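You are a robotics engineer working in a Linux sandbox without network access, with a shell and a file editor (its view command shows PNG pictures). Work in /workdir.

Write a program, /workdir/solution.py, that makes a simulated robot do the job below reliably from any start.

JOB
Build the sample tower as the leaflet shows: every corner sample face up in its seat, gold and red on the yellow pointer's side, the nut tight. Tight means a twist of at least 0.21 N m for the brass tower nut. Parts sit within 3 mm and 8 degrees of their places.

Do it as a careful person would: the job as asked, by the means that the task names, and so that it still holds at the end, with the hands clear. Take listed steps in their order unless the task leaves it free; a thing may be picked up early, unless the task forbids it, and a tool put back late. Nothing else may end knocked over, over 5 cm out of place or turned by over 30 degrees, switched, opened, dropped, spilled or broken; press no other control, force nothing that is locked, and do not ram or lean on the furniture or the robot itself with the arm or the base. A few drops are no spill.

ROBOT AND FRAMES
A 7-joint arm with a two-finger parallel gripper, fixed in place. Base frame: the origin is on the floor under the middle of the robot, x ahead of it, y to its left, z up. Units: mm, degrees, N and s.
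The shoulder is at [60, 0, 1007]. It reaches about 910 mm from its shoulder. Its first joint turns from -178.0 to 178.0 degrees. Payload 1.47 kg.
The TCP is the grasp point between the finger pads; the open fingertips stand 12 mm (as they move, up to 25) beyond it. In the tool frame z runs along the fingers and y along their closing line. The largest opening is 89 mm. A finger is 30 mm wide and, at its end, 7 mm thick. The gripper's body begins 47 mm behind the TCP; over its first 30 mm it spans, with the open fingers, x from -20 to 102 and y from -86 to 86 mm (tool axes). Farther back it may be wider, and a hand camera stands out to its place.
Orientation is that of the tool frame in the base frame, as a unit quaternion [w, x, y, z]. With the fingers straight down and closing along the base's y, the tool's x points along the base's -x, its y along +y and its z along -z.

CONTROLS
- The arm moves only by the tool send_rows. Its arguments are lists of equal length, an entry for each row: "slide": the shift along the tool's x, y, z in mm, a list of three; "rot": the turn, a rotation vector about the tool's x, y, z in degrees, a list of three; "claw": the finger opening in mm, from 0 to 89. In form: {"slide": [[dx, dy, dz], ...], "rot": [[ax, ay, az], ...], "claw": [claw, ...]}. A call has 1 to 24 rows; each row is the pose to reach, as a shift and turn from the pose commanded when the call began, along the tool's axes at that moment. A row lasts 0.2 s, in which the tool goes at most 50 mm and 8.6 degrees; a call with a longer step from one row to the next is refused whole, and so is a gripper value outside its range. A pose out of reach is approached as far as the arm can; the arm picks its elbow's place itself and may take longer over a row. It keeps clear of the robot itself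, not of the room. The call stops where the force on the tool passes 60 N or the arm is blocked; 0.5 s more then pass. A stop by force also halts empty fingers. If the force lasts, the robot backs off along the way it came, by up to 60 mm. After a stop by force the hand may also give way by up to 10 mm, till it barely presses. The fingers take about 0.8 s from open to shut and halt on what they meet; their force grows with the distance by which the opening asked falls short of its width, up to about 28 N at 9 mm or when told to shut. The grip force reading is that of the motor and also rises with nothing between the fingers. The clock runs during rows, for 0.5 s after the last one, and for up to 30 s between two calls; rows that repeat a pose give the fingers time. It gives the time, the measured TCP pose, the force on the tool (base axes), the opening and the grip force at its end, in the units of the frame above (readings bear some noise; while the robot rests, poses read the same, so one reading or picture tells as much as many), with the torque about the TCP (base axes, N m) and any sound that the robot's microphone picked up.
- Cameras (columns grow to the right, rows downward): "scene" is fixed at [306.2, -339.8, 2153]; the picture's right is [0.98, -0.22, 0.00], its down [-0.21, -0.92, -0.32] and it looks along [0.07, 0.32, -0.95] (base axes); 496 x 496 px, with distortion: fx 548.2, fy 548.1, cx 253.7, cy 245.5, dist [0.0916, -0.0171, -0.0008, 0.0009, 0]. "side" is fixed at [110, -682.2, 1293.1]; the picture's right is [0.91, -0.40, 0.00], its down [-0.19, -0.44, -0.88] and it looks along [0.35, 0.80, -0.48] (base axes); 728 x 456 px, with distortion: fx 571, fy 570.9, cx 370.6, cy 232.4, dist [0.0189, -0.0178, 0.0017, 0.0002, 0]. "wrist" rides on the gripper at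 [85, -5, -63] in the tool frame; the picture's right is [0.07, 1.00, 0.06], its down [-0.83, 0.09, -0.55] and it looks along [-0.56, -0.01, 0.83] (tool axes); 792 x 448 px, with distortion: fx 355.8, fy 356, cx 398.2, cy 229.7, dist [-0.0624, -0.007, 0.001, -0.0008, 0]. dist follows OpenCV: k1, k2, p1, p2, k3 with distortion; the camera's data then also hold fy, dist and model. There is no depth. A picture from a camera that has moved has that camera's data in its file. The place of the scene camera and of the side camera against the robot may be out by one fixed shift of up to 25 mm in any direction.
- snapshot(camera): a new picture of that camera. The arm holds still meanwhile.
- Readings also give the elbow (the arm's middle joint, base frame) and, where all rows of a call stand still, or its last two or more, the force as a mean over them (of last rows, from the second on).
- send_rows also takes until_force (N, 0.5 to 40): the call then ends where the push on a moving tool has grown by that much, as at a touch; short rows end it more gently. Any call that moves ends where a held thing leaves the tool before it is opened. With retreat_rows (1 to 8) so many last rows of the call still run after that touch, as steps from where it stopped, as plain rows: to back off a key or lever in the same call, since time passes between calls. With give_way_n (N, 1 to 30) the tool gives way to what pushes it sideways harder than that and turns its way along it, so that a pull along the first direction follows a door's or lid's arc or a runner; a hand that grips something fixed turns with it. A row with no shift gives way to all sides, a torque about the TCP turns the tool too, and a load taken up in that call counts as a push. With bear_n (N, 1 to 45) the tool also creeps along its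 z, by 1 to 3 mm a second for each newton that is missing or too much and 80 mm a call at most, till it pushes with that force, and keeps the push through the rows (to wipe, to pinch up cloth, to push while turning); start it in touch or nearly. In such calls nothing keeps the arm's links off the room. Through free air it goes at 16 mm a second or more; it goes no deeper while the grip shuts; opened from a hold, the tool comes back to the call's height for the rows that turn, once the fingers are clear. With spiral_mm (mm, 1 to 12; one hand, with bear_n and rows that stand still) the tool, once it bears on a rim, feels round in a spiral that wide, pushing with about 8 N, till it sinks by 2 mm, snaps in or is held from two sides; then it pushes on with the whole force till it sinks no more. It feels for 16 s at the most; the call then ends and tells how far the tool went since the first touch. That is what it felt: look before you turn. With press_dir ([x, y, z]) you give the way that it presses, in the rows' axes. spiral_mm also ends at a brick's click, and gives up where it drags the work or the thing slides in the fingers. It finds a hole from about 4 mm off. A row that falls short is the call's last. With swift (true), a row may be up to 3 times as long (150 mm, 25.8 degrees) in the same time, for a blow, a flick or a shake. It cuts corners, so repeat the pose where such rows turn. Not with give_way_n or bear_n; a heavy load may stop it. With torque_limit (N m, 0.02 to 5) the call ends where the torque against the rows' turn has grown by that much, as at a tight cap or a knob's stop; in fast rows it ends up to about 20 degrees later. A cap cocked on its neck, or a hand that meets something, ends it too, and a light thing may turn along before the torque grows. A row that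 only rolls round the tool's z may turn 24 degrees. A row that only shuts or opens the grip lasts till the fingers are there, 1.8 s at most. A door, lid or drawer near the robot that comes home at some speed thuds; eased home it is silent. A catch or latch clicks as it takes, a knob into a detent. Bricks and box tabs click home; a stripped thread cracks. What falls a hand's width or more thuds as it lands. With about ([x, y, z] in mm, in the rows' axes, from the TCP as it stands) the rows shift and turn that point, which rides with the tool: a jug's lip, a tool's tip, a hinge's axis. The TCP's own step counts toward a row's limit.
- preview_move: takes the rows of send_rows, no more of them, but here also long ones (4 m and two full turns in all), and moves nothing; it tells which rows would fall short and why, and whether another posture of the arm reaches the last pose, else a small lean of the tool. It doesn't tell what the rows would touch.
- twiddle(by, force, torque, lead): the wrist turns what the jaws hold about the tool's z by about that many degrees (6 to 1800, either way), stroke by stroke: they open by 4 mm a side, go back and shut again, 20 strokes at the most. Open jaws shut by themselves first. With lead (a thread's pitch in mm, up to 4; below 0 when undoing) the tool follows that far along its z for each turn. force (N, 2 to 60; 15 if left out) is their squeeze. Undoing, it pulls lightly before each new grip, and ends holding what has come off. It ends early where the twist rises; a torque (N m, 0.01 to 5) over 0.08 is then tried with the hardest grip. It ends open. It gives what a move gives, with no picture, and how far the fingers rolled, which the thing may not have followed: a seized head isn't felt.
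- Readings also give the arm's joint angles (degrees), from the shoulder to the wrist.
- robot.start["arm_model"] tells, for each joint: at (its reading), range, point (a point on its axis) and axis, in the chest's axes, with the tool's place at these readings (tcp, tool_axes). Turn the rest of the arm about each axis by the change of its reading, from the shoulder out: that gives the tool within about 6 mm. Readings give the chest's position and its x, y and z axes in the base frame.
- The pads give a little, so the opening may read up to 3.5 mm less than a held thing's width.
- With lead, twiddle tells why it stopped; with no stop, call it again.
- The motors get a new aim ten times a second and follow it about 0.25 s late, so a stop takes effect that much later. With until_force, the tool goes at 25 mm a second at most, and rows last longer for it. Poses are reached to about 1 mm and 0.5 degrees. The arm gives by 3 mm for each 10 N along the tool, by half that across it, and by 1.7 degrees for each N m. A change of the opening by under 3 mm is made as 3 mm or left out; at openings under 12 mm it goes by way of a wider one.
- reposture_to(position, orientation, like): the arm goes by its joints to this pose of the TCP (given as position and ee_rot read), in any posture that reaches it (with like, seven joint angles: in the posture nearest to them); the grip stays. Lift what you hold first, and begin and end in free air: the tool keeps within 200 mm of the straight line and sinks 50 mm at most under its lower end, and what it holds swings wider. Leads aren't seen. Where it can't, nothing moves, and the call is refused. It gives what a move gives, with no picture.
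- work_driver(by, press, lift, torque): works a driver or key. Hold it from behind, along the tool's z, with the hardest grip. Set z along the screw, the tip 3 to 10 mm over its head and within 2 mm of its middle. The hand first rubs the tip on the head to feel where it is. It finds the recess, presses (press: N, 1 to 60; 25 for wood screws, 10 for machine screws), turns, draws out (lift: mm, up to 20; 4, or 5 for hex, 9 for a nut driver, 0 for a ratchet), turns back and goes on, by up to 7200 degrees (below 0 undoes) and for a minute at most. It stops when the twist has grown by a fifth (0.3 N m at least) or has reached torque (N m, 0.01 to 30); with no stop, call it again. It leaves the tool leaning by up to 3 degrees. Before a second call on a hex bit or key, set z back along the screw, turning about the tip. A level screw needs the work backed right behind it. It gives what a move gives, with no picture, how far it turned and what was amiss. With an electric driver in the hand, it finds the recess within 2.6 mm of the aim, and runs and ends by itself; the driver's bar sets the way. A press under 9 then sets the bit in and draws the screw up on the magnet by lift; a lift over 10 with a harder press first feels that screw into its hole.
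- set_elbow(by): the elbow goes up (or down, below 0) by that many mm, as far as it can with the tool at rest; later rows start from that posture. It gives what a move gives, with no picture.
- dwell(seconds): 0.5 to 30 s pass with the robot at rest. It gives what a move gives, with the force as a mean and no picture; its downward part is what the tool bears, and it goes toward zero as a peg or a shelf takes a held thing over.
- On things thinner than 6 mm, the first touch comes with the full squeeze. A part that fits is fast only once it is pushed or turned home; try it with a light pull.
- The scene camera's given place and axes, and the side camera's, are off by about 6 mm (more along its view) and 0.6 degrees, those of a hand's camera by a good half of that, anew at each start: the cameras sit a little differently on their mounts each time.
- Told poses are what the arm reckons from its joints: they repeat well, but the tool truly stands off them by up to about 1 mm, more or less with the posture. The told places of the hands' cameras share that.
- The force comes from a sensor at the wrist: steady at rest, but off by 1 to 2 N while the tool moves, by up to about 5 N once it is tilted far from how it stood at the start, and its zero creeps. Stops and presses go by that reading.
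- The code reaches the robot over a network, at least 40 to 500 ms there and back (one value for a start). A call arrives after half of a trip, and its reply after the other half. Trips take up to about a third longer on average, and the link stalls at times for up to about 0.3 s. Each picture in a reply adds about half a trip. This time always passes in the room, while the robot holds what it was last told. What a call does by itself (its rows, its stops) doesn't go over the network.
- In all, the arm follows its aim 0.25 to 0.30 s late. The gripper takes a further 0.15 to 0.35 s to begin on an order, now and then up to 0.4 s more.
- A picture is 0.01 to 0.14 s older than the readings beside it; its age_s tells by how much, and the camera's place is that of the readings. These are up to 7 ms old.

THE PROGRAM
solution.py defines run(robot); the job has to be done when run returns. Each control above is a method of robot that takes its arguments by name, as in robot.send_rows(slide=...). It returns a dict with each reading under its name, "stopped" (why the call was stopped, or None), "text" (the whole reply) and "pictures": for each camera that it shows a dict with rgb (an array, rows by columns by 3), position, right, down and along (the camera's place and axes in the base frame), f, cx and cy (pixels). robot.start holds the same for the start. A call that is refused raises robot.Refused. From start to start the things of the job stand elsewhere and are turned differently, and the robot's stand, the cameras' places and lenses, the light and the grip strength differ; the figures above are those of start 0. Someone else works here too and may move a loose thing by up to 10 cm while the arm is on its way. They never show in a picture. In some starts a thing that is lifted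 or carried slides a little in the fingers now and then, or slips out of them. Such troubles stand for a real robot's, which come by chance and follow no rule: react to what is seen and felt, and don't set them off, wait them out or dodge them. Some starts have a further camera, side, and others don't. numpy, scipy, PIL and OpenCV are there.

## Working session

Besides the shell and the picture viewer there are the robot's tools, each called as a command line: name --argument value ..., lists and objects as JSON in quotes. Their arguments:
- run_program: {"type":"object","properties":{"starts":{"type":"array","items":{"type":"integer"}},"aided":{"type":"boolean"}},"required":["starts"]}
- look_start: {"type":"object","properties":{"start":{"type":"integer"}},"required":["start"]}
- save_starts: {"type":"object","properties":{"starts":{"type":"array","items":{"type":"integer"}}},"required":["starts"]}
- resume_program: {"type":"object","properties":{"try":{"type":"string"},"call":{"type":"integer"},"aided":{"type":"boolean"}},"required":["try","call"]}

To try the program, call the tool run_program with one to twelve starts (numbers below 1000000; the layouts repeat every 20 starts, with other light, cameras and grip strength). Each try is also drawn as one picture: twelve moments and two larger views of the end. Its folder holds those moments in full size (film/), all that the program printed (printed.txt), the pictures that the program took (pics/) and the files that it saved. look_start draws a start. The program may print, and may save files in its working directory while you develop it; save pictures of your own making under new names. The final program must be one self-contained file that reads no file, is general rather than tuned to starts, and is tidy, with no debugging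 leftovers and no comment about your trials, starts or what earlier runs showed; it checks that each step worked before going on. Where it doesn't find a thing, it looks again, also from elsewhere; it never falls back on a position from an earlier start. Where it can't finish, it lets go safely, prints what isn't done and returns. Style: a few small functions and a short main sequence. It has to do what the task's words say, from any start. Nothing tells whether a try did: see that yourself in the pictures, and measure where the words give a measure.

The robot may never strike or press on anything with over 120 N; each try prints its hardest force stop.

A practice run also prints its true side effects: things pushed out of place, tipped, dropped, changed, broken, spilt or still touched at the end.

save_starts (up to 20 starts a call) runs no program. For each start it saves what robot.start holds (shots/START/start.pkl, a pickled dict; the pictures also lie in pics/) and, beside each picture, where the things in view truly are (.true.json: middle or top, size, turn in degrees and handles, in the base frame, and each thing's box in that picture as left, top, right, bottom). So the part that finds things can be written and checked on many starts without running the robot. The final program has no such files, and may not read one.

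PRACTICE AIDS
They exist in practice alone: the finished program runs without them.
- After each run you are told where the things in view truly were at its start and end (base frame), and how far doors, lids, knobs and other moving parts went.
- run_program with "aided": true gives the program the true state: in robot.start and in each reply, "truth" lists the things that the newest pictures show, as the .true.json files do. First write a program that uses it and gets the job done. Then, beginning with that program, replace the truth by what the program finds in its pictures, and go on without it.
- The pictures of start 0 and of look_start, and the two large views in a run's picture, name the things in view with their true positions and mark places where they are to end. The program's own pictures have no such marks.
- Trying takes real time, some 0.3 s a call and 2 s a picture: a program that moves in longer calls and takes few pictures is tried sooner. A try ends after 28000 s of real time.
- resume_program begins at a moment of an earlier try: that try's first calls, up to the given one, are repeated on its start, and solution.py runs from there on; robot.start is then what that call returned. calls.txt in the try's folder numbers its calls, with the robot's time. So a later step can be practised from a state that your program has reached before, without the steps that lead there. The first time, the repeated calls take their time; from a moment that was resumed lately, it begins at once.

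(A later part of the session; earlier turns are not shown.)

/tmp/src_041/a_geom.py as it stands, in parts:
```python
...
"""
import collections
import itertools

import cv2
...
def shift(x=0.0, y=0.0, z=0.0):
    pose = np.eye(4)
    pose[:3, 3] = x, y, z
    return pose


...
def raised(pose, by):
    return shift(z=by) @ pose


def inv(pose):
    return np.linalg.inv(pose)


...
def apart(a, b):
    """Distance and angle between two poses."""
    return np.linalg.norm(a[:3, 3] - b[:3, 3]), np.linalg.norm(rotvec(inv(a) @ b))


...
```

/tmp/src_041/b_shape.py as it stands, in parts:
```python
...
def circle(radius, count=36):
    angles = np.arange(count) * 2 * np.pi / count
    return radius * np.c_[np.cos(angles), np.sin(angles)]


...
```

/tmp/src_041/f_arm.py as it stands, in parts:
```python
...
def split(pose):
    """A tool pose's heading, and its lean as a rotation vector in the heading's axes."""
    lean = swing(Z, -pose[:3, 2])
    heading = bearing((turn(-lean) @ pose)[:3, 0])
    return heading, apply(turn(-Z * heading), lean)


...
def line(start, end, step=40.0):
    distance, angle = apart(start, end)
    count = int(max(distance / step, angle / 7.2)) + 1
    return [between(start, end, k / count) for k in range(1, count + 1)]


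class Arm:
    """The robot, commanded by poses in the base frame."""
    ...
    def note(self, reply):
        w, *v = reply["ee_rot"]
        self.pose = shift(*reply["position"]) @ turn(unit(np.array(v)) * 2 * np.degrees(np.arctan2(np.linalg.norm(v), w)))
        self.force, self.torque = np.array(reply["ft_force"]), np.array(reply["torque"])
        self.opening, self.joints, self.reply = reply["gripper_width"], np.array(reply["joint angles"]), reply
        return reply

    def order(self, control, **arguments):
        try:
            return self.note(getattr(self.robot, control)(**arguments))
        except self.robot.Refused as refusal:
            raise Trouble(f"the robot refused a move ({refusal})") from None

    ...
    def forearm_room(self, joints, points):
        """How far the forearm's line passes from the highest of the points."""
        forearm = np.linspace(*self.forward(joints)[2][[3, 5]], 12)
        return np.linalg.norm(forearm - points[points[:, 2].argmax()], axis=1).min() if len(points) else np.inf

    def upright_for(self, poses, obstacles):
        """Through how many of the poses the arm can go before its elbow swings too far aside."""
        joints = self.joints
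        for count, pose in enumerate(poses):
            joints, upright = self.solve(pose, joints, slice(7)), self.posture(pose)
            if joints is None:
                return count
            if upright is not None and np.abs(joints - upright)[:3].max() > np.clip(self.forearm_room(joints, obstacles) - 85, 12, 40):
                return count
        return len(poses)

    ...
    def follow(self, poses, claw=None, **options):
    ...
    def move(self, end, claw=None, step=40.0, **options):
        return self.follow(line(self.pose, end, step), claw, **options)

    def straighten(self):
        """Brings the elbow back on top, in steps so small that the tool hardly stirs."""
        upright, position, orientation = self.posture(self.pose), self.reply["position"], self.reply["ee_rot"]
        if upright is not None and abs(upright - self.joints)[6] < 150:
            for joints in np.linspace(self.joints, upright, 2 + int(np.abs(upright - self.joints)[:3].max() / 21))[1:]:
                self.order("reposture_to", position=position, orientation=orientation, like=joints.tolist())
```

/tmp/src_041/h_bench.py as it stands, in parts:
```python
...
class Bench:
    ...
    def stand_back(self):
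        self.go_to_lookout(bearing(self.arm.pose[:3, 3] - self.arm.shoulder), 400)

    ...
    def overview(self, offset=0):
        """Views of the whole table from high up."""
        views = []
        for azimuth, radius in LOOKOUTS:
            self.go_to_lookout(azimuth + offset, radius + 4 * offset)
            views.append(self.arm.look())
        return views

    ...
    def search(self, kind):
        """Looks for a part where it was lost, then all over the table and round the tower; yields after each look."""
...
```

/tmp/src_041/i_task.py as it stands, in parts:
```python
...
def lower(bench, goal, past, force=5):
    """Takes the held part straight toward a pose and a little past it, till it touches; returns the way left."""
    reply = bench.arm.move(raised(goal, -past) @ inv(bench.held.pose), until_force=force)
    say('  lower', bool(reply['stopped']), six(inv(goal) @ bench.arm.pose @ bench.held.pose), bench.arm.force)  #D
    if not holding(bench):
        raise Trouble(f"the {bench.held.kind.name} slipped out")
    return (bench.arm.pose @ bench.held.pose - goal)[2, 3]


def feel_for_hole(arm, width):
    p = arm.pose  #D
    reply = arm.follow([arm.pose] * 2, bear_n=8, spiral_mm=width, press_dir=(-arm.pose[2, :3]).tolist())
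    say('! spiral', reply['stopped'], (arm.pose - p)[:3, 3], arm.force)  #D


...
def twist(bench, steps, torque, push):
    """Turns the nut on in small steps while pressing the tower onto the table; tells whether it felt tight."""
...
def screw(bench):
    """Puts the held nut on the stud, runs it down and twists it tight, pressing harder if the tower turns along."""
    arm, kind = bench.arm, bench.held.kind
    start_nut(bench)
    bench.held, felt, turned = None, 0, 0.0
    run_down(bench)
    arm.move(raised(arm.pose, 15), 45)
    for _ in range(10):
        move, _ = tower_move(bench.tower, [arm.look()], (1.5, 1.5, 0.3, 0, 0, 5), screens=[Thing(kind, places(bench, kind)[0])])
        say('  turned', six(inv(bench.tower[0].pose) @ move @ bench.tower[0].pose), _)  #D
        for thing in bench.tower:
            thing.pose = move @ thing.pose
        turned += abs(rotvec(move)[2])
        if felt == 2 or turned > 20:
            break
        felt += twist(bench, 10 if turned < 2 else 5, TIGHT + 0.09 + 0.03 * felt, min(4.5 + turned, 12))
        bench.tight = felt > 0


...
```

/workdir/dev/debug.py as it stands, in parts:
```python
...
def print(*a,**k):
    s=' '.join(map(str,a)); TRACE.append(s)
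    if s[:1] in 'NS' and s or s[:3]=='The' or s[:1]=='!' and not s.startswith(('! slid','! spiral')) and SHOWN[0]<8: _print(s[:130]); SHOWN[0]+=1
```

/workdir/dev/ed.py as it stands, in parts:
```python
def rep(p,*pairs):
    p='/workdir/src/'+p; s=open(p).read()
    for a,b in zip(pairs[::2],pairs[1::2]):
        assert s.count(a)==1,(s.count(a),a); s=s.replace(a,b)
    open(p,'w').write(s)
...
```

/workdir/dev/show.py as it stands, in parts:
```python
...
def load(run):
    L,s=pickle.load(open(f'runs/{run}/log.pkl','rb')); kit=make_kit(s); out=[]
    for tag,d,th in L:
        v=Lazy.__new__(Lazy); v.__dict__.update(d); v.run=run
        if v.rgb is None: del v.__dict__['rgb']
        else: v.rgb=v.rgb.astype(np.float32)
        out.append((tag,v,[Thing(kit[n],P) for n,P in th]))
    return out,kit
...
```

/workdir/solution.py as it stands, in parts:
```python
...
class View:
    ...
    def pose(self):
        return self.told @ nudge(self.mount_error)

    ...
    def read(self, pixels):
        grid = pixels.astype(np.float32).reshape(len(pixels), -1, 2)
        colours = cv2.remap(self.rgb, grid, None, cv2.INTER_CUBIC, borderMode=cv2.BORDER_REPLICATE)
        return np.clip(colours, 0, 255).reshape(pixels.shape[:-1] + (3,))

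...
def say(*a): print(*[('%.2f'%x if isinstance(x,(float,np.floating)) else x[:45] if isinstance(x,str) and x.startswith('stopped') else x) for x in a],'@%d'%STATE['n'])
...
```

```bash
cd /workdir && ls runs | tail -14 && R=$(ls -d runs/041*618*) && tail -30 $R/trace.txt && tail -12 $R/texts.txt | cut -c1-900 && cat dev/t35.py && cat dev/debug.py
```

```text
040_start517
040_start519
041_start600
041_start601
041_start604
041_start605
041_start608
041_start611
041_start613
041_start614
041_start616
041_start617
041_start618
041_start619
  tower [ 0.6  0.1 -0.1  0.   0.   0.1] 0.85 0.90 #99 @276
  tier on foot [-0.1 -0.  85.4  0.2 -0.4 90.2] colour 0.73 0.68 @276
  CHECK [-0.4 -0.2  0.7  1.   0.   0.3] 0.89 0.50 #100 @276
 inspect [ 401.5 -142.7  758.5] 11 / 11 #102 @281
medium blue sample at [ 401.4 -143.   750.6] tilt 0.00 0.88 @281
  plan 1.25 55.47 inf @281
  pre [ 0.3 -0.3 -0.4  0.   0.   0. ] 0.93 room 17.16 #103 @284
  down None [ 0.4  0.  -0.2  0.1 -0.1 -0.1] [-21.   5.   1. 148.  -0.  27. 119.] @285
  route [  0   0   0   0   0   0   0   0   0 165 165 165 165 165 165 165 165 165 165 165] 0.00 5 @287
  inhand [ 0.1 -0.1  0.5  0.4  1.1  0.1] 0.90 55.70 #104 @290
  tier [-0.5 -0.5  0.2 -0.2 -0.2 -0. ] 0.92 #105 @290
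  lower False [ 0.6  0.2  9.6 -0.1 -0.3 -0.3] [-0.5  0.3  0.1] @291
  inhand [ 0.7 -0.4  1.   0.1  0.4  0.5] 0.89 55.70 #106 @292
  tier [-0.6 -0.4 -0.1 -0.1 -0.2 -0. ] 0.92 #107 @292
  lower False [ 0.2 -0.2 -0.8  0.1  0.2  0.2] [-0.4  0.4  0.9] @293
  tower [ 0.3 -0.4  0.6  0.   0.  -0.3] 0.77 0.79 #109 @300
  tier on foot [-0.2 -0.1 85.3 -1.1 -1.3 90.2] colour 0.64 0.68 @300
  CHECK [ 0.1  0.5  0.3 -0.2 -0.2 -0.1] 0.85 0.50 #110 @300
 inspect [ 485.2 -115.2  758.7] 10 / 10 #112 @305
medium red sample at [ 485.  -115.2  750.4] tilt 0.00 0.89 @305
  plan 1.04 55.47 inf @305
  pre [-0.4  0.1 -0.1  0.   0.   0.1] 0.13 room 30.00 #113 @308
Trouble with the medium red sample: the medium red sample is no longer where it was
! 599.40 medium red sample : the medium red sample is no longer where it was [ 493. -131.  816.] 69.50 @308
Once more: the arm did not get where it should (None)
! again check @312
Once more: the robot refused a move (it found no way there; nothing moved)
! again check @313
Stopped: the robot refused a move (it found no way there; nothing moved)
Not done: medium red sample, medium gold sample, sleeve, small tier, small white sample, small blue sample, small red sample, small gold sample, header, nut, tightening the nut301 send_rows {'claw': 17} | t: 588.8 position: [482.6, -116.6, 886.8] ee_rot: [0.001, 0.792, -0.61, -0.002] ft_force: [-0.4, 0.5, 0.1] torque: [-0.07, -0.05, -0.01] gripper_width: 88.9 grasp_force: 0.1 joint angles: [-17.5, 0.2, 2.2, 130.7, -0.1, 49.3, 59.8] elbow: [112.0, -14.0, 1299.9] joints allow a turn about the tool's z of: [110.0, -230.0] chest position: [-0.1, 0.2, 1007.0] chest axes: [[1.0, 0.0, 0.0], [0.0, 1.0, 0.0], [0.0, 0.0, 1.0]]
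302 send_rows {'claw': 2, 'until_force': 10} | t: 589.8 position: [482.1, -116.5, 882.3] ee_rot: [0.001, 0.792, -0.61, -0.001] ft_force: [-0.4, 0.2, 0.3] torque: [-0.03, -0.03, -0.01] gripper_width: 88.9 grasp_force: 0.1 joint angles: [-17.5, 0.6, 2.1, 131.2, -0.2, 48.4, 59.9] elbow: [113.0, -15.0, 1299.0] joints allow a turn about the tool's z of: [110.0, -230.0] chest position: [-0.1, 0.2, 1007.0] chest axes: [[1.0, 0.0, 0.0], [0.0, 1.0, 0.0], [0.0, 0.0, 1.0]]
304 send_rows {'claw': 19} | t: 594.3 position: [488.3, -116.8, 881.1] ee_rot: [0.001, 0.924, 0.382, 0.003] ft_force: [-0.7, 0.2, -0.3] torque: [-0.03, -0.08, -0.02] gripper_width: 88.9 grasp_force: 0.0 joint angles: [-17.6, 1.5, 2.3, 130.4, 0.2, 47.8, -60.3] elbow: [118.1, -16.1, 1299.0] joints allow a turn about the tool's z of: [230.0, -110.0] chest position: [-0.1, 0.2, 1007.0] chest axes: [[1.0, 0.0, 0.0], [0.0, 1.0, 0.0], [0.0, 0.0, 1.0]]
306 send_rows {'claw': 12} | t: 598.3 position: [493.7, -131.0, 821.3] ee_rot: [-0.001, 0.516, 0.857, -0.002] ft_force: [-0.7, 0.1, 0.4] torque: [0.01, -0.07, -0.01] gripper_width: 69.5 grasp_force: 0.2 joint angles: [-21.4, 10.1, 4.7, 131.1, -1.6, 39.1, -133.4] elbow: [156.9, -33.2, 1285.9] joints allow a turn about the tool's z of: [350.0, -40.0] chest position: [-0.1, 0.2, 1007.0] chest axes: [[1.0, 0.0, 0.0], [0.0, 1.0, 0.0], [0.0, 0.0, 1.0]]
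307 send_rows {'claw': 2, 'until_force': 10} | t: 599.4 position: [492.9, -131.3, 816.1] ee_rot: [-0.003, 0.521, 0.854, 0.002] ft_force: [-0.7, 0.3, 0.2] torque: [-0.04, -0.08, -0.02] gripper_width: 69.5 grasp_force: 0.1 joint angles: [-21.6, 10.6, 4.6, 131.4, -0.9, 38.2, -133.6] elbow: [160.0, -35.0, 1285.1] joints allow a turn about the tool's z of: [350.0, -40.0] chest position: [-0.1, 0.2, 1007.0] chest axes: [[1.0, 0.0, 0.0], [0.0, 1.0, 0.0], [0.0, 0.0, 1.0]]
309 dwell {'seconds': 1.0} | t: 601.1 position: [492.9, -131.3, 816.3] ee_rot: [-0.002, 0.521, 0.854, 0.003] ft_force: [-0.6, 0.3, 0.3] mean force: [-0.65, 0.28, 0.22] torque: [-0.03, -0.08, -0.01] gripper_width: 69.5 grasp_force: 0.0 joint angles: [-21.6, 10.6, 4.6, 131.4, -0.9, 38.2, -133.6] elbow: [159.0, -34.9, 1285.0] chest position: [-0.1, 0.2, 1007.0] chest axes: [[1.0, 0.0, 0.0], [0.0, 1.0, 0.0], [0.0, 0.0, 1.0]]
310 send_rows {'claw': 3} | t: 602.7 position: [492.8, -131.3, 816.3] ee_rot: [0.002, 0.521, 0.854, 0.003] ft_force: [-0.4, 0.5, 0.4] mean force: [-0.46, 0.38, 0.3] torque: [-0.06, -0.03, -0.01] gripper_width: 75.7 grasp_force: 0.0 joint angles: [-21.6, 10.3, 4.6, 131.9, -0.8, 37.5, -133.7] elbow: [157.9, -34.0, 1285.9] joints allow a turn about the tool's z of: [350.0, -40.0] chest position: [-0.1, 0.2, 1007.0] chest axes: [[1.0, 0.0, 0.0], [0.0, 1.0, 0.0], [0.0, 0.0, 1.0]]
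311 send_rows {'claw': 21} | t: 607.5 position: [443.7, -116.3, 1084.4] ee_rot: [0.037, 0.956, -0.144, 0.254] ft_force: [-0.9, -0.3, -0.3] torque: [0.06, -0.09, 0.03] gripper_width: 88.9 grasp_force: 0.0 joint angles: [-43.8, -41.0, 21.2, 141.4, 22.9, 49.3, -17.4] elbow: [-38.8, 120.9, 1260.1] joints allow a turn about the tool's z of: [70.0, 0.0] chest position: [-0.2, 0.2, 1007.0] chest axes: [[1.0, 0.0, 0.0001], [0.0, 1.0, 0.0], [-0.0001, 0.0, 1.0]]
312 send_rows {'claw': 5} | t: 609.1 position: [454.6, -51.4, 1076.0] ee_rot: [0.021, 0.969, -0.08, 0.233] ft_force: [-0.4, -0.6, -0.1] torque: [0.1, -0.04, 0.04] gripper_width: 88.9 grasp_force: 0.0 joint angles: [-51.4, -45.7, 33.5, 139.5, 34.4, 56.6, -24.7] elbow: [-29.2, 158.0, 1243.0] out of reach, approached as far as the arm can: row 3 (row 3: the arm would meet the robot's body; short by 8.0 mm and 1.0 degrees) joints allow a turn about the tool's z of: [20.0, 0.0] chest position: [-0.1, 0.2, 1007.0] chest axes: [[1.0, 0.0, 0.0], [0.0, 1.0, 0.0], [0.0, 0.0, 1.0]]
313 send_rows {'claw': 1} | t: 610.0 position: [454.8, -51.6, 1076.4] ee_rot: [0.02, 0.969, -0.08, 0.233] ft_force: [-0.6, -0.7, 0.0] mean force: [-0.58, -0.64, -0.09] torque: [0.11, -0.06, 0.04] gripper_width: 88.9 grasp_force: 0.0 joint angles: [-51.4, -45.5, 33.4, 139.4, 34.4, 56.6, -24.7] elbow: [-29.2, 157.0, 1243.0] joints allow a turn about the tool's z of: [20.0, 0.0] chest position: [-0.1, 0.2, 1007.0] chest axes: [[1.0, 0.0, 0.0], [0.0, 1.0, 0.0], [0.0, 0.0, 1.0]]
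314 send_rows {'claw': 1} | t: 610.9 position: [454.7, -51.6, 1076.4] ee_rot: [0.02, 0.969, -0.08, 0.233] ft_force: [-0.5, -0.5, 0.0] mean force: [-0.58, -0.62, -0.06] torque: [0.08, -0.05, 0.03] gripper_width: 88.9 grasp_force: 0.1 joint angles: [-51.4, -45.6, 33.4, 139.4, 34.4, 56.6, -24.7] elbow: [-29.1, 158.0, 1242.9] joints allow a turn about the tool's z of: [20.0, 0.0] chest position: [-0.1, 0.2, 1007.0] chest axes: [[1.0, 0.0, 0.0], [0.0, 1.0, 0.0], [0.0, 0.0, 1.0]]
315 send_rows {'claw': 2, 'until_force': 10} | t: 613.1 position: [455.0, -51.8, 1116.6] ee_rot: [0.02, 0.969, -0.081, 0.233] ft_force: [-0.8, -0.2, -0.2] torque: [0.04, -0.1, 0.01] gripper_width: 88.9 grasp_force: 0.1 joint angles: [-51.9, -44.7, 31.0, 133.0, 31.5, 62.2, -23.1] elbow: [-26.0, 154.1, 1247.0] joints allow a turn about the tool's z of: [20.0, -20.0] chest position: [-0.1, 0.2, 1007.0] chest axes: [[1.0, 0.0, 0.0], [0.0, 1.0, 0.0], [0.0, 0.0, 1.0]]
import re,glob,sys,collections
import numpy as np
np.set_printoptions(precision=0,suppress=True,linewidth=200)
R=[];F=[]
arr=lambda key,l: np.array(eval('['+re.search(key+r': \[([^\]]*)\]',l).group(1)+']'))
for d in sorted(sum([glob.glob(f'runs/{p}_*') for p in sys.argv[1:]],[])):
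    for l in open(d+'/texts.txt'):
        if 'joint angles' not in l: continue
        j=arr('joint angles',l); p=arr('position',l)
        if 'out of reach' in l: print(d[-3:],l.split()[0],int(np.hypot(p[0]-60,p[1])),int(p[2]),j,l.split('as the arm can:')[1].split('joints allow')[0][:130])
        if 'joints allow' in l:
            a=arr("tool's z of",l); (R if a[0]-a[1]<300 else F).append(np.r_[int(d[-3:]),int(l.split()[0]),np.hypot(p[0]-60,p[1]),p[2],j,a])
R=np.array(R);F=np.array(F); print(len(R),len(F)); print(R[np.argsort(R[:,-2]-R[:,-1])][:25]); print(np.percentile(R,[0,10,50,90,100],axis=0)); print(np.percentile(F,[0,1,50,99,100],axis=0))
import pickle, time, traceback
np.set_printoptions(precision=1, suppress=True, linewidth=200)
LOG=[]; STATE={'n':0}; TEXTS=[]
def six(T): return np.r_[T[:3,3], rotvec(T)]
def say(*a): print(*[('%.2f'%x if isinstance(x,(float,np.floating)) else x[:45] if isinstance(x,str) and x.startswith('stopped') else x) for x in a],'@%d'%STATE['n'])
_vinit=View.__init__
def _vi(self,*a): _vinit(self,*a); self.call=STATE['n']
View.__init__=_vi
def keep(tag, views, things=()):
    for v in views: LOG.append((tag, v.__dict__|{'rgb':None}, [(t.kind.name,t.pose.copy()) for t in things]))
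    return '#%d'%(len(LOG)-1)
class Spy:
    def __init__(s,r): s.r=r; s.start=r.start; s.Refused=r.Refused
    def __getattr__(s,name):
        def f(**k):
            r=getattr(s.r,name)(**k); STATE['n']+=1
            if name!='snapshot': TEXTS.append('%d %s %s | %s'%(STATE['n'],name,{a:(len(b) if a=='claw' else b) for a,b in k.items() if a not in('slide','rot','position','orientation','like')},' '.join(r['text'].split())))
            return r
        return f
_run=run
def run(robot):
    t0=time.time(); c0=time.process_time()
    try: _run(Spy(robot))
    finally:
        b=STATE.get('bench'); pickle.dump((LOG,getattr(b,'scale',1)),open('log.pkl','wb'))
        if hasattr(b,'table'): pickle.dump(b.table.__dict__,open('table.pkl','wb'))
        open('texts.txt','w').write('\n'.join(TEXTS))
        open('trace.txt','w').write('\n'.join(TRACE)); _print('wall %.0f cpu %.0f'%(time.time()-t0,time.process_time()-c0))
TRACE=[]; _print=print; SHOWN=[0]
def print(*a,**k):
    s=' '.join(map(str,a)); TRACE.append(s)
    if s[:1] in 'NS' and s or s[:3]=='The' or s[:1]=='!' and not s.startswith(('! slid','! spiral')) and SHOWN[0]<8: _print(s[:130]); SHOWN[0]+=1
```

```bash
cd /workdir && cat > dev/t36.py <<'E'
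import re,glob,sys
import numpy as np, cv2
arr=lambda key,l: np.array(eval('['+re.search(key+r': \[([^\]]*)\]',l).group(1)+']'))
A=[]
for d in sorted(sum([glob.glob(f'runs/{p}_*') for p in sys.argv[1:]],[])):
    try: L=open(d+'/texts.txt').readlines()
    except: continue
    for l in L:
        if 'joints allow' not in l: continue
        j=arr('joint angles',l); e=arr('elbow',l); a=arr("tool's z of",l); p=arr('position',l)
        A.append(np.r_[e,a[0]-a[1],j,p,int(d.split('start')[1]),int(l.split()[0])])
A=np.array(A); np.save('/tmp/A.npy',A)
im=np.full((900,900,3),255,np.uint8)
for k in range(-200,300,50):
    cv2.line(im,(400+2*k,0),(400+2*k,900),(220,220,220)); cv2.line(im,(0,450-2*k),(900,450-2*k),(220,220,220)); cv2.putText(im,str(k),(400+2*k,12),0,.4,0);cv2.putText(im,str(k),(0,450-2*k),0,.4,0)
for a in sorted(A,key=lambda a:-a[3]):
    cv2.circle(im,(int(400+2*a[0]),int(450-2*a[1])),1 if a[3]>=300 else 3,(0,0,255) if a[3]<300 else (120,60,0),-1)
cv2.imwrite('v/a.png',im)
E
python3 dev/t36.py 038 039 040 041
```

```text
(no output)
```

View /workdir/v/a.png

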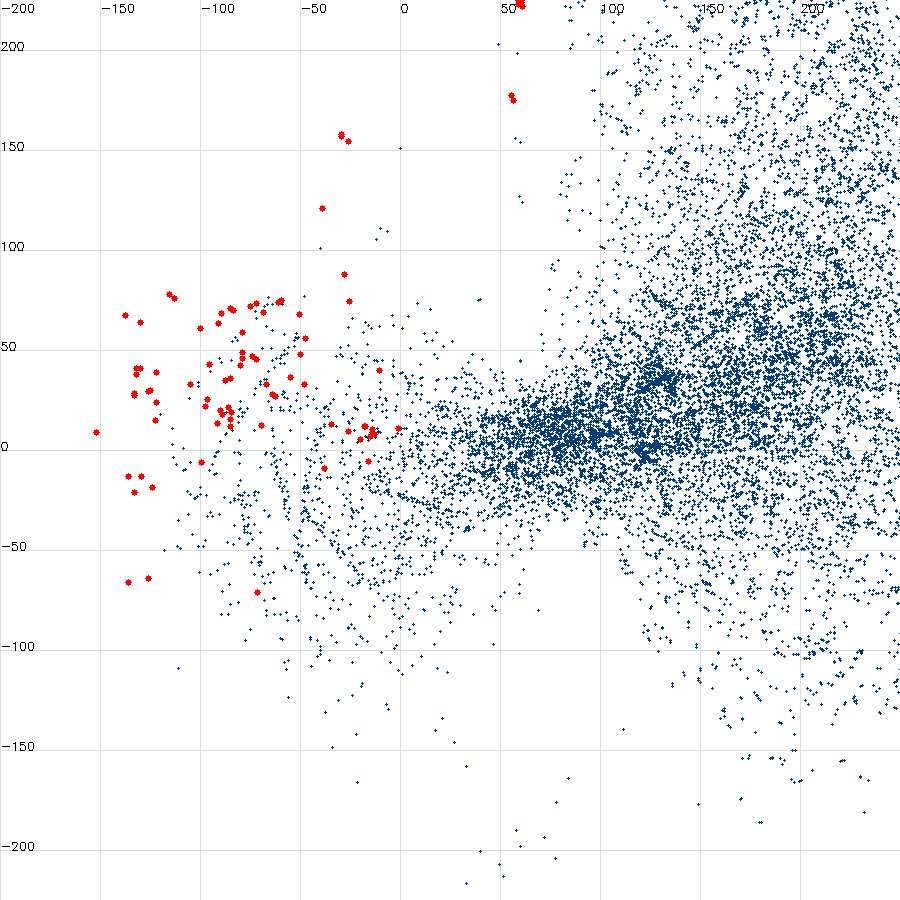

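View /workdir/start0/pics/000_scene.png

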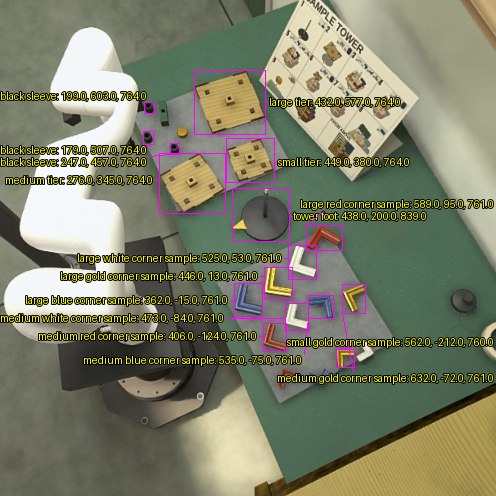

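```bash
cd /workdir && cat > dev/t37.py <<'E'
import numpy as np
np.set_printoptions(precision=0,suppress=True,linewidth=200)
A=np.load('/tmp/A.npy')
R=A[A[:,3]<300]
print(len(A),len(R))
print(R[np.argsort(R[:,3])][:45])
E
python3 dev/t37.py; grep -c "reposture_to" runs/041*/texts.txt | tr '\n' ' '; grep -l "refused" runs/*/trace.txt | tail
```

```text
15591 97
[[ -29.  157. 1243.   20.  -51.  -46.   33.  139.   34.   57.  -25.  455.  -52. 1076.  618.  313.]
 [ -29.  158. 1243.   20.  -51.  -46.   33.  139.   34.   57.  -25.  455.  -52. 1076.  618.  314.]
 [ -29.  158. 1243.   20.  -51.  -46.   34.  140.   34.   57.  -25.  455.  -51. 1076.  618.  312.]
 [ -26.  154. 1247.   40.  -52.  -45.   31.  133.   32.   62.  -23.  455.  -52. 1117.  618.  315.]
 [ -39.  121. 1260.   70.  -44.  -41.   21.  141.   23.   49.  -17.  444. -116. 1084.  618.  311.]
 [ -28.   88. 1277.  180.  -30.  -32.   36.  138.   29.   59.  -41.  446.   96. 1007.  418.  515.]
 [ -89.   68. 1255.  200.  -21.  -43.   12.  162.   32.   36.  -44.  414.  -37.  970.  614.  173.]
 [ -59.   75. 1269.  200.  -22.  -37.   28.  153.   44.   38.  -48.  453.   68.  983.  401.  175.]
 [ -34.   13. 1289.  200.    7.  -27.   28.  123.   29.   83.  -95.  286.  300. 1076.  617.    8.]
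 [ -79.   59. 1263.  210.  -19.  -40.   11.  165.   34.   31.  -46.  414.  -38.  945.  614.  174.]
 [ -83.   70. 1259.  220.  -15.  -40.   35.  155.   44.   36.  -36.  433.  138.  979.  401.  178.]
 [ -50.   68. 1275.  220.  -21.  -34.   29.  155.   46.   34.  -50.  453.   69.  963.  401.  176.]
 [ -85.   36. 1264.  220.  -15.  -40.   -2.  166.   -1.   55.  -60.  300.  -70.  884.  618.  125.]
 [ -85.   71. 1257.  230.  -16.  -41.   34.  153.   28.   35.   -7.  443.  115.  999.  414.  574.]
 [ -95.   43. 1258.  230.  -14.  -43.    4.  163.   24.   34.  -38.  414.  -38.  969.  614.  145.]
 [ -38.   -9. 1288.  230.   20.  -28.   28.  123.   31.   78.  -76.  225.  364. 1089.  512.    6.]
 [ -91.   63. 1256.  230.  -18.  -43.   14.  151.   10.   42.   -1.  439.  -31. 1046.  614.  451.]
 [ -75.   72. 1262.  240.  -16.  -38.   37.  156.   30.   29.   -8.  443.  116.  970.  414.  209.]
 [-133.   28. 1232.  240.    2.  -48.   40.  156.   36.   38.   -9.  358.  236.  990.  601.  501.]
 [-133.   27. 1232.  240.    2.  -48.   40.  156.   36.   38.   -9.  358.  236.  989.  601.  499.]
 [-137.   67. 1220.  240.  -10.  -52.   38.  162.   39.   37.  -13.  390.  140.  971.  614.  176.]
 [ -26.    9. 1292.  240.    5.  -26.   18.  138.    8.   68.  -71.  370.  154.  984.  507.  526.]
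 [ -79.   49. 1265.  240.  -14.  -40.   14.  142.   15.   47.  -12.  459.   20. 1085.  404.  168.]
 [ -18.   12. 1294.  240.   11.  -23.   30.  122.   30.   78.  -86.  284.  338. 1072.  408.    8.]
 [ -72.   73. 1264.  240.  -18.  -38.   33.  149.   22.   39.    1.  450.  100. 1005.  414.  576.]
 [-152.    9. 1216.  240.    7.  -53.   39.  159.   40.   41.  -14.  327.  247.  985.  507.  537.]
 [-152.    9. 1216.  240.    7.  -53.   39.  159.   40.   41.  -14.  327.  247.  984.  507.  535.]
 [ -61.   74. 1269.  240.  -19.  -36.   36.  153.   24.   33.    0.  450.   99.  972.  414.  212.]
 [  60.  240. 1183.  250.   90.   44.   -1.   92.  -44.   54.  -61.  177.  602.  772.  413.   64.]
 [-125.   30. 1238.  250.    1.  -47.   37.  155.   34.   39.  -11.  371.  227.  998.  401.  476.]
 [ -47.   56. 1279.  250.  -13.  -32.   36.  145.   27.   43.  -19.  434.  176.  983.  401.  341.]
 [  58.  236. 1188.  250.   92.   42.   -5.   92.  -41.   53.  -64.  192.  603.  785.  400.  379.]
 [-100.   61. 1250.  250.  -14.  -44.   22.  153.   15.   55.    3.  384.   50.  984.  601.  196.]
 [  59.  235. 1190.  250.   91.   42.   -3.   85.  -35.   66.  -58.  191.  589.  818.  601.   49.]
 [  58.  237. 1187.  250.   92.   43.   -5.   92.  -41.   53.  -64.  192.  603.  784.  400.  378.]
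 [-122.   24. 1242.  250.    2.  -46.   37.  154.   27.   43.    2.  352.  223.  978.  507.  121.]
 [ -17.   12. 1294.  250.   11.  -23.   30.  122.   31.   76.  -83.  282.  347. 1068.  517.    8.]
 [ -79.   46. 1266.  250.  -13.  -39.   14.  142.   14.   47.  -11.  460.   26. 1085.  507.  165.]
 [ -68.   69. 1267.  250.  -16.  -37.   38.  157.   31.   26.   -8.  443.  116.  957.  414.  210.]
 [  59.  223. 1204.  250.   91.   38.   -4.   92.  -40.   57.  -66.  193.  603.  822.  400.  380.]
 [  61.  224. 1203.  250.   90.   39.   -2.   91.  -41.   57.  -66.  192.  604.  822.  400.  376.]
 [  59.  240. 1183.  250.   90.   44.   -1.   92.  -44.   54.  -60.  177.  603.  772.  413.   63.]
 [ -87.   35. 1263.  250.  -12.  -41.    4.  166.   26.   29.  -40.  413.  -37.  946.  614.  146.]
 [ -80.   42. 1266.  250.  -12.  -39.   12.  142.   13.   47.  -10.  460.   24. 1086.  613.  439.]
 [  59.  235. 1190.  250.   91.   42.   -3.   85.  -35.   66.  -58.  191.  589.  818.  601.   52.]]
runs/041_start600/texts.txt:11 runs/041_start601/texts.txt:24 runs/041_start604/texts.txt:10 runs/041_start605/texts.txt:11 runs/041_start608/texts.txt:12 runs/041_start611/texts.txt:14 runs/041_start613/texts.txt:12 runs/041_start614/texts.txt:21 runs/041_start616/texts.txt:18 runs/041_start617/texts.txt:20 runs/041_start618/texts.txt:12 runs/041_start619/texts.txt:15 runs/041_start618/trace.txt
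```

View /workdir/start0/pics/000_side.png

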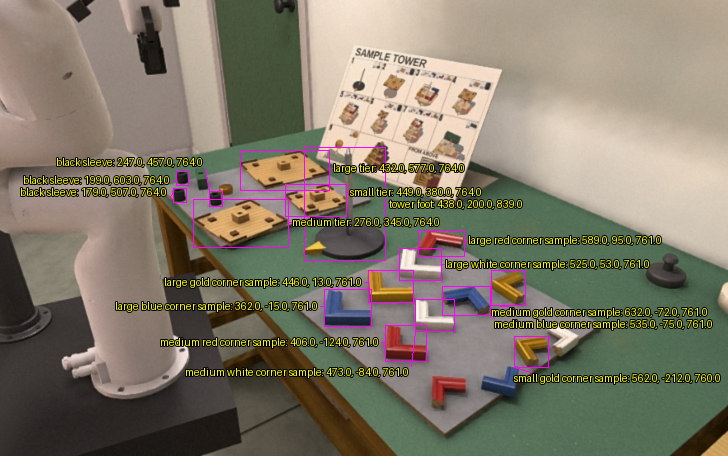

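```bash
cd /workdir && python3 - <<'E'
import sys; sys.path.insert(0,'dev')
from ed import *
rep('f_arm.py','''            if upright is not None and np.abs(joints - upright)[:3].max() > np.clip(self.forearm_room(joints, obstacles) - 85, 12, 40):
                return count
''','''            leeway = min(self.forearm_room(joints, obstacles) - 85, 1.5 * (joints[1] + 55))          # a post stands behind the shoulder
            if upright is not None and np.abs(joints - upright)[:3].max() > np.clip(leeway, 12, 40):
                return count
''',
'''                self.order("reposture_to", position=position, orientation=orientation, like=joints.tolist())
''','''                try:
                    self.order("reposture_to", position=position, orientation=orientation, like=joints.tolist())
                except Trouble:
                    self.order("set_elbow", by=30)
''')
rep('h_bench.py','self.arm.shoulder), 400)','self.arm.shoulder), 470)',
'radius + 4 * offset)','radius + 4 * abs(offset))')
rep('i_task.py','''        if felt == 2 or turned > 20:
            break
        felt += twist(bench, 10 if turned < 2 else 5,''','''        if felt == 2 or turned > 18:
            break
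        felt += twist(bench, 6 if felt or turned > 2 else 10,''')
E
cp dev/extra.py /tmp/extra_old.py
cat > dev/extra_post.py <<'E'
def _run(robot):
    arm=Arm(robot)
    for j in ([-20,-20,5,120,5,60,-17],[-43.8,-41.0,21.2,141.4,22.9,49.3,-17.4]):
        try:
            r=arm.order("reposture_to",position=[443.7+(60 if j[0]==-20 else 0), -116.3, 1084.4],orientation=[0.037, 0.956, -0.144, 0.254],like=j); print('S',arm.joints,r['elbow'])
        except Trouble as t: print('S',t)
    p=arm.pose
    for k in range(4):
        r=arm.move(shift(5,30,0)@arm.pose); print('S move',arm.joints,r['elbow'],'body' in r['text'])
    p=arm.pose
    arm.straighten(); print('S straight',arm.joints,arm.reply['elbow'],apart(p,arm.pose))
    for t in TEXTS[-4:]: _print(t[:700])
E
dev/build.sh dev/extra_post.py; grep -h "tighten\|turned" runs/041_start611/trace.txt runs/041_start600/trace.txt runs/041_start605/trace.txt
```

```text
  turned [ 0.1  0.7 -0.1  0.   0.  -0.1] 0.77 @589
  tighten 0.30 4.60 stopped in row 14: the torque grew by the amo [-0.2 -0.4  0.   0.   0.2 18.4] [0.7 2.1 0. ] -0.22 32.00 @593
  turned [ 0.5  0.2 -0.2  0.   0.  -0.1] 0.83 @596
  tighten 0.33 4.72 None [ 0.6 -0.4 -0.2 -0.  -0.1 19.3] [-1.7 -0.5  5.6] 0.30 32.00 @600
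  turned [  0.1  -0.2   0.1   0.    0.  -12.2] 0.76 @603
  turned [ 0.7 -0.9 -0.3  0.   0.   1. ] 0.71 @551
  tighten 0.30 5.51 None [-0.1  0.  -0.7 -0.5 -0.  19.4] [-3.1  0.   5.8] 0.27 30.00 @555
  turned [ 0.5  0.6 -0.4  0.   0.  -0.4] 0.70 @558
  tighten 0.33 5.93 stopped in row 10: the torque grew by the amo [-0.2 -0.3 -0.1 -0.  -0.3  9. ] [-0.2 -0.4  0.6] -0.17 30.00 @562
  turned [-0.2 -0.9 -0.   0.   0.  -0.4] 0.68 @565
  turned [ 0.6  0.5  0.2  0.   0.  -0.8] 0.75 @557
  tighten 0.30 5.34 stopped in row 14: the torque grew by the amo [-0.  -0.1  0.4 -0.1  0.2 16.7] [-0.4  0.   0.3] -0.18 30.00 @561
  turned [-0.4 -0.4  0.2  0.   0.  -0. ] 0.79 @564
  tighten 0.33 5.37 stopped in row 7: the torque grew by the amou [ 0.6 -0.1  0.3 -0.2 -0.1  4.1] [0.  0.6 0.3] -0.16 30.00 @568
  turned [ 0.3  0.2 -0.3  0.   0.  -0.2] 0.78 @571
```

run_program --starts '[618]'

```text
start 618: the program ran to its end; ended at 11 s after 10 calls; force stops 0; side effects: none; picture: runs/042_start618/film.png
truly, at the start (base frame, mm): tower foot middle [448.0, 163.0, 837.0], turned 72.0 degrees; black sleeve middle [178.0, 507.0, 762.0], turned -143.0 degrees; large tier middle [412.0, 551.0, 762.0], turned 77.0 degrees; large gold corner sample middle [403.0, -9.0, 759.0], turned -43.0 degrees; large red corner sample middle [566.0, -76.0, 759.0], turned 82.0 degrees; large blue corner sample middle [298.0, -68.0, 759.0], turned 150.0 degrees; large white corner sample middle [479.0, -34.0, 759.0], turned -88.0 degrees; black sleeve middle [295.0, 441.0, 762.0], turned -143.0 degrees; medium tier middle [267.0, 322.0, 762.0], turned 100.0 degrees; medium gold corner sample middle [576.0, -192.0, 758.0], turned -102.0 degrees; medium red corner sample middle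 [485.0, -115.0, 758.0], turned 118.0 degrees; medium blue corner sample middle [401.0, -143.0, 758.0], turned 131.0 degrees; medium white corner sample middle [352.0, -149.0, 758.0], turned -37.0 degrees; black sleeve middle [247.0, 415.0, 762.0], turned -66.0 degrees; small tier middle [466.0, 352.0, 762.0], turned 12.0 degrees; small gold corner sample middle [413.0, -279.0, 758.0], turned 131.0 degrees
truly, at the end (base frame, mm): tower foot middle [448.0, 163.0, 837.0], turned 72.0 degrees; black sleeve middle [178.0, 507.0, 762.0], turned -143.0 degrees; large tier middle [412.0, 551.0, 762.0], turned 77.0 degrees; large gold corner sample middle [403.0, -9.0, 759.0], turned -43.0 degrees; large red corner sample middle [566.0, -76.0, 759.0], turned 82.0 degrees; large blue corner sample middle [298.0, -68.0, 759.0], turned 150.0 degrees; large white corner sample middle [479.0, -34.0, 759.0], turned -88.0 degrees; black sleeve middle [295.0, 441.0, 762.0], turned -143.0 degrees; medium tier middle [267.0, 322.0, 762.0], turned 100.0 degrees; medium gold corner sample middle [576.0, -192.0, 758.0], turned -102.0 degrees; medium red corner sample middle [485.0, -115.0, 758.0], turned 118.0 degrees; medium blue corner sample middle [401.0, -143.0, 758.0], turned 131.0 degrees; medium white corner sample middle [352.0, -149.0, 758.0], turned -37.0 degrees; black sleeve middle [247.0, 415.0, 762.0], turned -66.0 degrees; small tier middle [466.0, 352.0, 762.0], turned 12.0 degrees; small gold corner sample middle [413.0, -279.0, 758.0], turned 131.0 degrees
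1]
S [-42.6 -40.9  20.4 141.5  21.8  48.9 -16.3] [-41.2, 117.8, 1260.8]
S move [-49.7 -44.5  28.3 141.1  29.   51.7 -18.8] [-32.1, 147.9, 1247.9] True
S move [-49.5 -44.6  28.4 141.1  29.   51.8 -18.5] [-33.0, 148.1, 1247.8] True
S move [-49.4 -44.7  28.7 141.1  29.1  51.8 -18. ] [-34.0, 148.0, 1248.0] True
S move [-49.3 -44.9  28.9 141.1  29.1  51.9 -17.8] [-34.1, 148.9, 1247.0] True
S straight [-11.5 -38.5  -0.1 142.5  -4.   46.2   7.6] [-77.8, 27.9, 1268.8] (np.float64(0.5099019513593053), np.float64(0.1616366
6 send_rows {'claw': 1} | t: 7.7 position: [448.2, -89.7, 1084.5] ee_rot: [0.038, 0.955, -0.145, 0.254] ft_force: [0.4, -0.8, -0.4] torque: [0.1, 0.04, 0.04] gripper_width: 88.9 grasp_force: 0.0 joint angles: [-49.4, -44.7, 28.7, 141.1, 29.1, 51.8, -18.0] elbow: [-34.0, 148.0, 1248.0] out of reach, approached as far as the arm can: row 1 (row 1: the arm would meet the robot's body; short by 28.0 mm and 0.0 degrees) joints allow a turn about the tool's z of: [30.0, 0.0] chest position: [-0.1, 0.2, 1007.0] chest axes: [[1.0, 0.0, 0.0], [0.0, 1.0, 0.0], [0.0, 0.0, 1.0]]
7 send_rows {'claw': 1} | t: 8.5 position: [448.6, -87.8, 1084.8] ee_rot: [0.038, 0.955, -0.145, 0.254] ft_force: [0.2, -0.7, -0.1] torque: [0.09, 0.02, 0.04] gripper_width: 88.9 grasp_force: 0.1 joint angles: [-49.3, -44.9, 28.9, 141.1, 29.1, 51.9, -17.8] elbow: [-34.1, 148.9, 1247.0] out of reach, approached as far as the arm can: row 1 (row 1: the arm would meet the robot's body; short by 28.0 mm and 0.0 degrees) joints allow a turn about the tool's z of: [30.0, 0.0] chest position: [-0.1, 0.2, 1007.0] chest axes: [[1.0, 0.0, 0.0], [0.0, 1.0, 0.0], [0.0, 0.0, 1.0]]
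8 set_elbow {'by': 30} | t: 9.5 position: [448.5, -87.9, 1084.7] ee_rot: [0.038, 0.955, -0.145, 0.254] ft_force: [0.2, -0.5, -0.1] torque: [0.07, 0.02, 0.02] gripper_width: 88.9 grasp_force: 0.1 joint angles: [-49.3, -44.8, 28.9, 141.1, 29.1, 51.9, -17.8] elbow: [-33.9, 147.9, 1246.9] out of reach, approached as far as the arm can: row 1 chest position: [-0.1, 0.2, 1007.0] chest axes: [[1.0, 0.0, 0.0], [0.0, 1.0, 0.0], [0.0, 0.0, 1.0]]
9 reposture_to {} | t: 11.1 position: [448.6, -88.3, 1084.9] ee_rot: [0.038, 0.955, -0.144, 0.255] ft_force: [0.3, -0.4, -0.5] torque: [0.06, 0.01, 0.02] gripper_width: 88.9 grasp_force: 0.0 joint angles: [-11.5, -38.5, -0.1, 142.5, -4.0, 46.2, 7.6] elbow: [-77.8, 27.9, 1268.8] chest position: [-0.1, 0.2, 1007.0] chest axes: [[1.0, 0.0, 0.0], [0.0, 1.0, 0.0], [0.0, 0.0, 1.0]]
wall 5 cpu 0
```

```bash
cd /workdir && python3 - <<'E'
import sys; sys.path.insert(0,'dev')
from ed import *
rep('f_arm.py','''                try:
                    self.order("reposture_to", position=position, orientation=orientation, like=joints.tolist())
                except Trouble:
                    self.order("set_elbow", by=30)
''','''                with contextlib.suppress(Trouble):          # a refused step is left out
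                    self.order("reposture_to", position=position, orientation=orientation, like=joints.tolist())
''')
rep('a_geom.py','import collections\n','import collections\nimport contextlib\n')
rep('i_task.py','''    reply = bench.arm.move(raised(goal, -past) @ inv(bench.held.pose), until_force=force)
    say('  lower', bool(reply['stopped']),''','''    bench.arm.move(raised(goal, -past) @ inv(bench.held.pose), until_force=force)
    say('  lower', bool(bench.arm.reply['stopped']),''',
'''    reply = arm.follow([arm.pose] * 2, bear_n=8, spiral_mm=width, press_dir=(-arm.pose[2, :3]).tolist())
    say('! spiral', reply['stopped'],''','''    arm.follow([arm.pose] * 2, bear_n=8, spiral_mm=width, press_dir=(-arm.pose[2, :3]).tolist())
    say('! spiral', arm.reply['stopped'],''')
E
cat > dev/lint.py <<'E'
import ast,collections
src=open('solution.py').read(); tree=ast.parse(src)
loads=collections.Counter(n.id for n in ast.walk(tree) if isinstance(n,ast.Name) and isinstance(n.ctx,ast.Load))
attrs=collections.Counter(n.attr for n in ast.walk(tree) if isinstance(n,ast.Attribute) and isinstance(n.ctx,ast.Load))
for n in ast.walk(tree):
    if isinstance(n,(ast.FunctionDef,ast.ClassDef)) and not loads[n.name] and not attrs[n.name] and n.name not in('run','__init__'): print('unused def',n.name)
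    if isinstance(n,ast.Attribute) and isinstance(n.ctx,ast.Store) and not attrs[n.attr]: print('unused attr',n.attr,n.lineno)
    if isinstance(n,ast.FunctionDef):
        l={m.id for m in ast.walk(n) if isinstance(m,ast.Name) and isinstance(m.ctx,ast.Load)}
        for m in ast.walk(n):
            if isinstance(m,ast.Name) and isinstance(m.ctx,ast.Store) and m.id not in l and m.id!='_': print('unused var',n.name,m.id)
        for a in n.args.args:
            if a.arg not in l: print('unused arg',n.name,a.arg)
for n in tree.body:
    if isinstance(n,ast.Assign):
        for m in ast.walk(n.targets[0]):
            if isinstance(m,ast.Name) and not loads[m.id]: print('unused const',m.id)
import builtins
stores={n.id for n in ast.walk(tree) if isinstance(n,ast.Name) and isinstance(n.ctx,ast.Store)}|{n.name for n in ast.walk(tree) if isinstance(n,(ast.FunctionDef,ast.ClassDef,ast.ExceptHandler,ast.alias))}|{n.arg for n in ast.walk(tree) if isinstance(n,ast.arg)}
print('undefined',[k for k in loads if k not in stores and not hasattr(builtins,k)])
L=src.split('\n'); print(len(L),'lines; >140:',[(i+1,len(l)) for i,l in enumerate(L) if len(l)>140], '>120:',sum(len(l)>120 for l in L))
E
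dev/build.sh final && python3 dev/lint.py && grep -n "say(\|keep(\|DEBUG\|STATE\|six(" solution.py; grep -n "share\b" src/b_shape.py; grep -rn "\.counts\|\.share" dev/*.py | cut -c1-80 | head
```

```text
unused attr counts 145
unused attr force 855
undefined ['np']
1753 lines; >140: [(698, 141), (730, 141), (1080, 141)] >120: 54
56:        self.share = np.concatenate([(np.arange(n) + 1.0) / (n + 1) for n in counts])
59:        self.points = edges[:, 0] + self.share[:, None] * (edges[:, 1] - edges[:, 0])
dev/dims.py:38:        e=np.repeat(np.concatenate([np.stack(e,1) for l in lofts_
```

```bash
cd /workdir && python3 - <<'E'
import sys; sys.path.insert(0,'dev')
from ed import *
rep('b_shape.py','''        self.share = np.concatenate([(np.arange(n) + 1.0) / (n + 1) for n in counts])
        self.counts = counts
''','''        share = np.concatenate([(np.arange(n) + 1.0) / (n + 1) for n in counts])
''','self.share[:, None]','share[:, None]')
rep('f_arm.py','''        self.force, self.torque = np.array(reply["ft_force"]), np.array(reply["torque"])
        self.opening, self.joints, self.reply = reply["gripper_width"], np.array(reply["joint angles"]), reply
''','''        self.force = np.array(reply["ft_force"])  #D
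        self.joints, self.torque = np.array(reply["joint angles"]), np.array(reply["torque"])
        self.opening, self.reply = reply["gripper_width"], reply
''')
E
grep -n "" src/*.py | grep -v '#D$' | awk -F: '{l=$0; sub(/^[^:]*:[^:]*:/,"",l); if (length(l)>124) print}' | cut -c5-
```

```text
c_parts.py:12:STEPS = [name for size in SIZES for name in ["sleeve", f"{size} tier"] + [f"{size} {colour} sample" for colour in SEAT_TURNS]]
c_parts.py:14:OTHER_RESTS = {"sleeve": [Y * 90], "header": [X * 90, X * 180], "nut": [X * 90, X * 180], "sample": [X * -90, Y * 90, X * 180]}
e_find.py:59:             "green": green * np.maximum(closed(1 - green * valid, np.ones((23, 23))), ramp(against(green > 0.5), 0.95, 0.8))}
e_find.py:111:            back = self.stamp(thing.kind.blob, thing.pose @ np.diag([1, 1, 0, 1])) * (apply(inv(thing.pose), self.eye)[2] < 0)
e_find.py:128:            inside, around, seen = (cv2.matchTemplate(*pair, cv2.TM_CCORR) for pair in ((mask, body), (mask, rim), (free, body)))
e_find.py:140:        ways = [(kind, rest) for kind in family for k, rest in enumerate(kind.rests) if kind.form != "sample" or (k > 0) == tumbled]
e_find.py:188:        return [shift(*slack * x[6 + 2 * k:8 + 2 * k]) @ camera @ move @ pose for k, camera in enumerate(cameras) for pose in poses]
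e_find.py:196:    move, support = refit_together([thing], views, spread, shift(*thing.middle) if frame is None else frame, screens, search)
e_find.py:218:    middle, rim = (np.median(view.read(view.pixels(apply(pose, np.c_[circle(r * kind.scale), [0] * 36])))[:, 1]) for r in (2, 9))
e_find.py:243:    return max(thing, over, key=lambda t: 0.03 * t.pose[2, 2] + sum(mark(t.kind, t.pose, view) for view in views)) if mark else thing
e_find.py:265:    flat = max(flat, fitted(levelled(guess), (1, 1, 0.5, 0, 0, 3)), key=lambda thing: thing.score)      # a wide fit may catch on shadows
e_find.py:268:        poses = [shift(*tipped.middle) @ turn(Z * angle) @ turn(Y * 90) @ shift(z=-kind.height / 2) for angle in range(0, 180, 30)]
e_find.py:269:        flat = max([flat] + [fitted(Thing(kind, pose), (3, 3, 5, 0, 0, 10)) for pose in poses], key=lambda thing: thing.score)
e_find.py:281:    gains = np.reshape([[thing.score - least if thing else 0 for thing in row] for row in offers], (len(offers), len(wanted)))
e_find.py:292:    guesses = [thing for thing in believed if sum(top.overlap(thing, free)[1] for top, free in zip(tops, frees)) > min(1.5, 0.8 * len(tops))]
e_find.py:323:        return [inv(shift(*0.5 * slack) @ view.told @ nudge(p[:6])) @ pose for view, slack in zip(views, x[13:].reshape(-1, 3))]
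e_find.py:326:        return np.concatenate([x] + [2 * seen.score ** 2 * (view.lens(apply(pose, corners)) - view.pixels(apply(seen.pose, corners))).ravel()
f_arm.py:111:            leeway = min(self.forearm_room(joints, obstacles) - 85, 1.5 * (joints[1] + 55))          # a post stands behind the shoulder
g_plan.py:3:LEANS = {"sleeve": [35], "tier": [35], "sample": [0], "header": [0, -20, 20], "nut": [0]}   # 35 lets the rod pass the gripper
g_plan.py:45:    flips = {0: 0, 180: 1.2 * (kind.form == "sample")}          # a held sample is measured best with its free leg toward the camera
g_plan.py:46:    return [(frame @ turn(Z * (angle + flip)), width, cost + flips[flip]) for frame, angle, width, cost in ways for flip in flips]
g_plan.py:106:        goal_floor = self.finger_floor(kind, goal) - 7 * (kind.form in ("nut", "header"))          # too low to be set right down when turned
h_bench.py:4:SIDES = ((-60, 0, 0), (60, 0, 0), (0, 0, 0), (-110, 0, 0), (110, 0, 0),                                 # heading, lean, squint
h_bench.py:19:    move, support = refit_together(tower[:1] + top_floor(tower), views, spread, shift(*tower[0].pose[:3, 3]), tower + list(screens))
h_bench.py:74:            stopped = arm.follow([row for a, b in itertools.pairwise([arm.pose] + leg) for row in line(a, b, 45)], claw)["stopped"]
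h_bench.py:187:            votes = sum((top.sample(top.uncovered(self.loose) * (0.3 - top.masks["table"]), grid) for top in tops), np.zeros((60, 60)))
h_bench.py:194:            guess = max((t for t in self.loose if t.kind is kind), key=lambda t: t.score - 0.001 * tilt(t.pose), default=None)
i_task.py:98:    way = np.abs(np.linalg.norm((spots - bench.arm.shoulder)[:, :2], axis=1) - 500) + 0.3 * np.linalg.norm(spots - part.middle, axis=1)
i_task.py:112:                poses = [shift(*moved.middle[:2], bench.table.level) @ turn(Z * angle) @ attitude for angle in range(0, 360, 45)]
i_task.py:113:                cost = min(cost, tilt(moved.pose) / 9 + planner.best(planner.takes(moved, poses[0], REGRASP_LEANS), poses, 30).cost)
i_task.py:136:    height = max([ROD_SHOULDER * foot.kind.scale - 18] + [(t.pose - foot.pose)[2, 3] + t.kind.height + 2 for t in bench.tower[1:]])
i_task.py:142:                + 0.1 * max(0, 190 - np.linalg.norm(away + step)) + 0.1 * max(80, abs(arm.polar(shift(*step) @ hand)[1] - 500)))
i_task.py:285:    felt = ("torque" in (reply["stopped"] or "") or arm.torque[2] > TIGHT + 0.035) and abs(arm.opening - bench.grasp.width) < 4
i_task.py:299:        move, _ = tower_move(bench.tower, [arm.look()], (1.5, 1.5, 0.3, 0, 0, 5), screens=[Thing(kind, places(bench, kind)[0])])
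i_task.py:361:    if kind.form == "sample" and (seen.pose - part.pose)[2, 3] < -1.5:          # misled by gloss: it cannot lie below its seat
```

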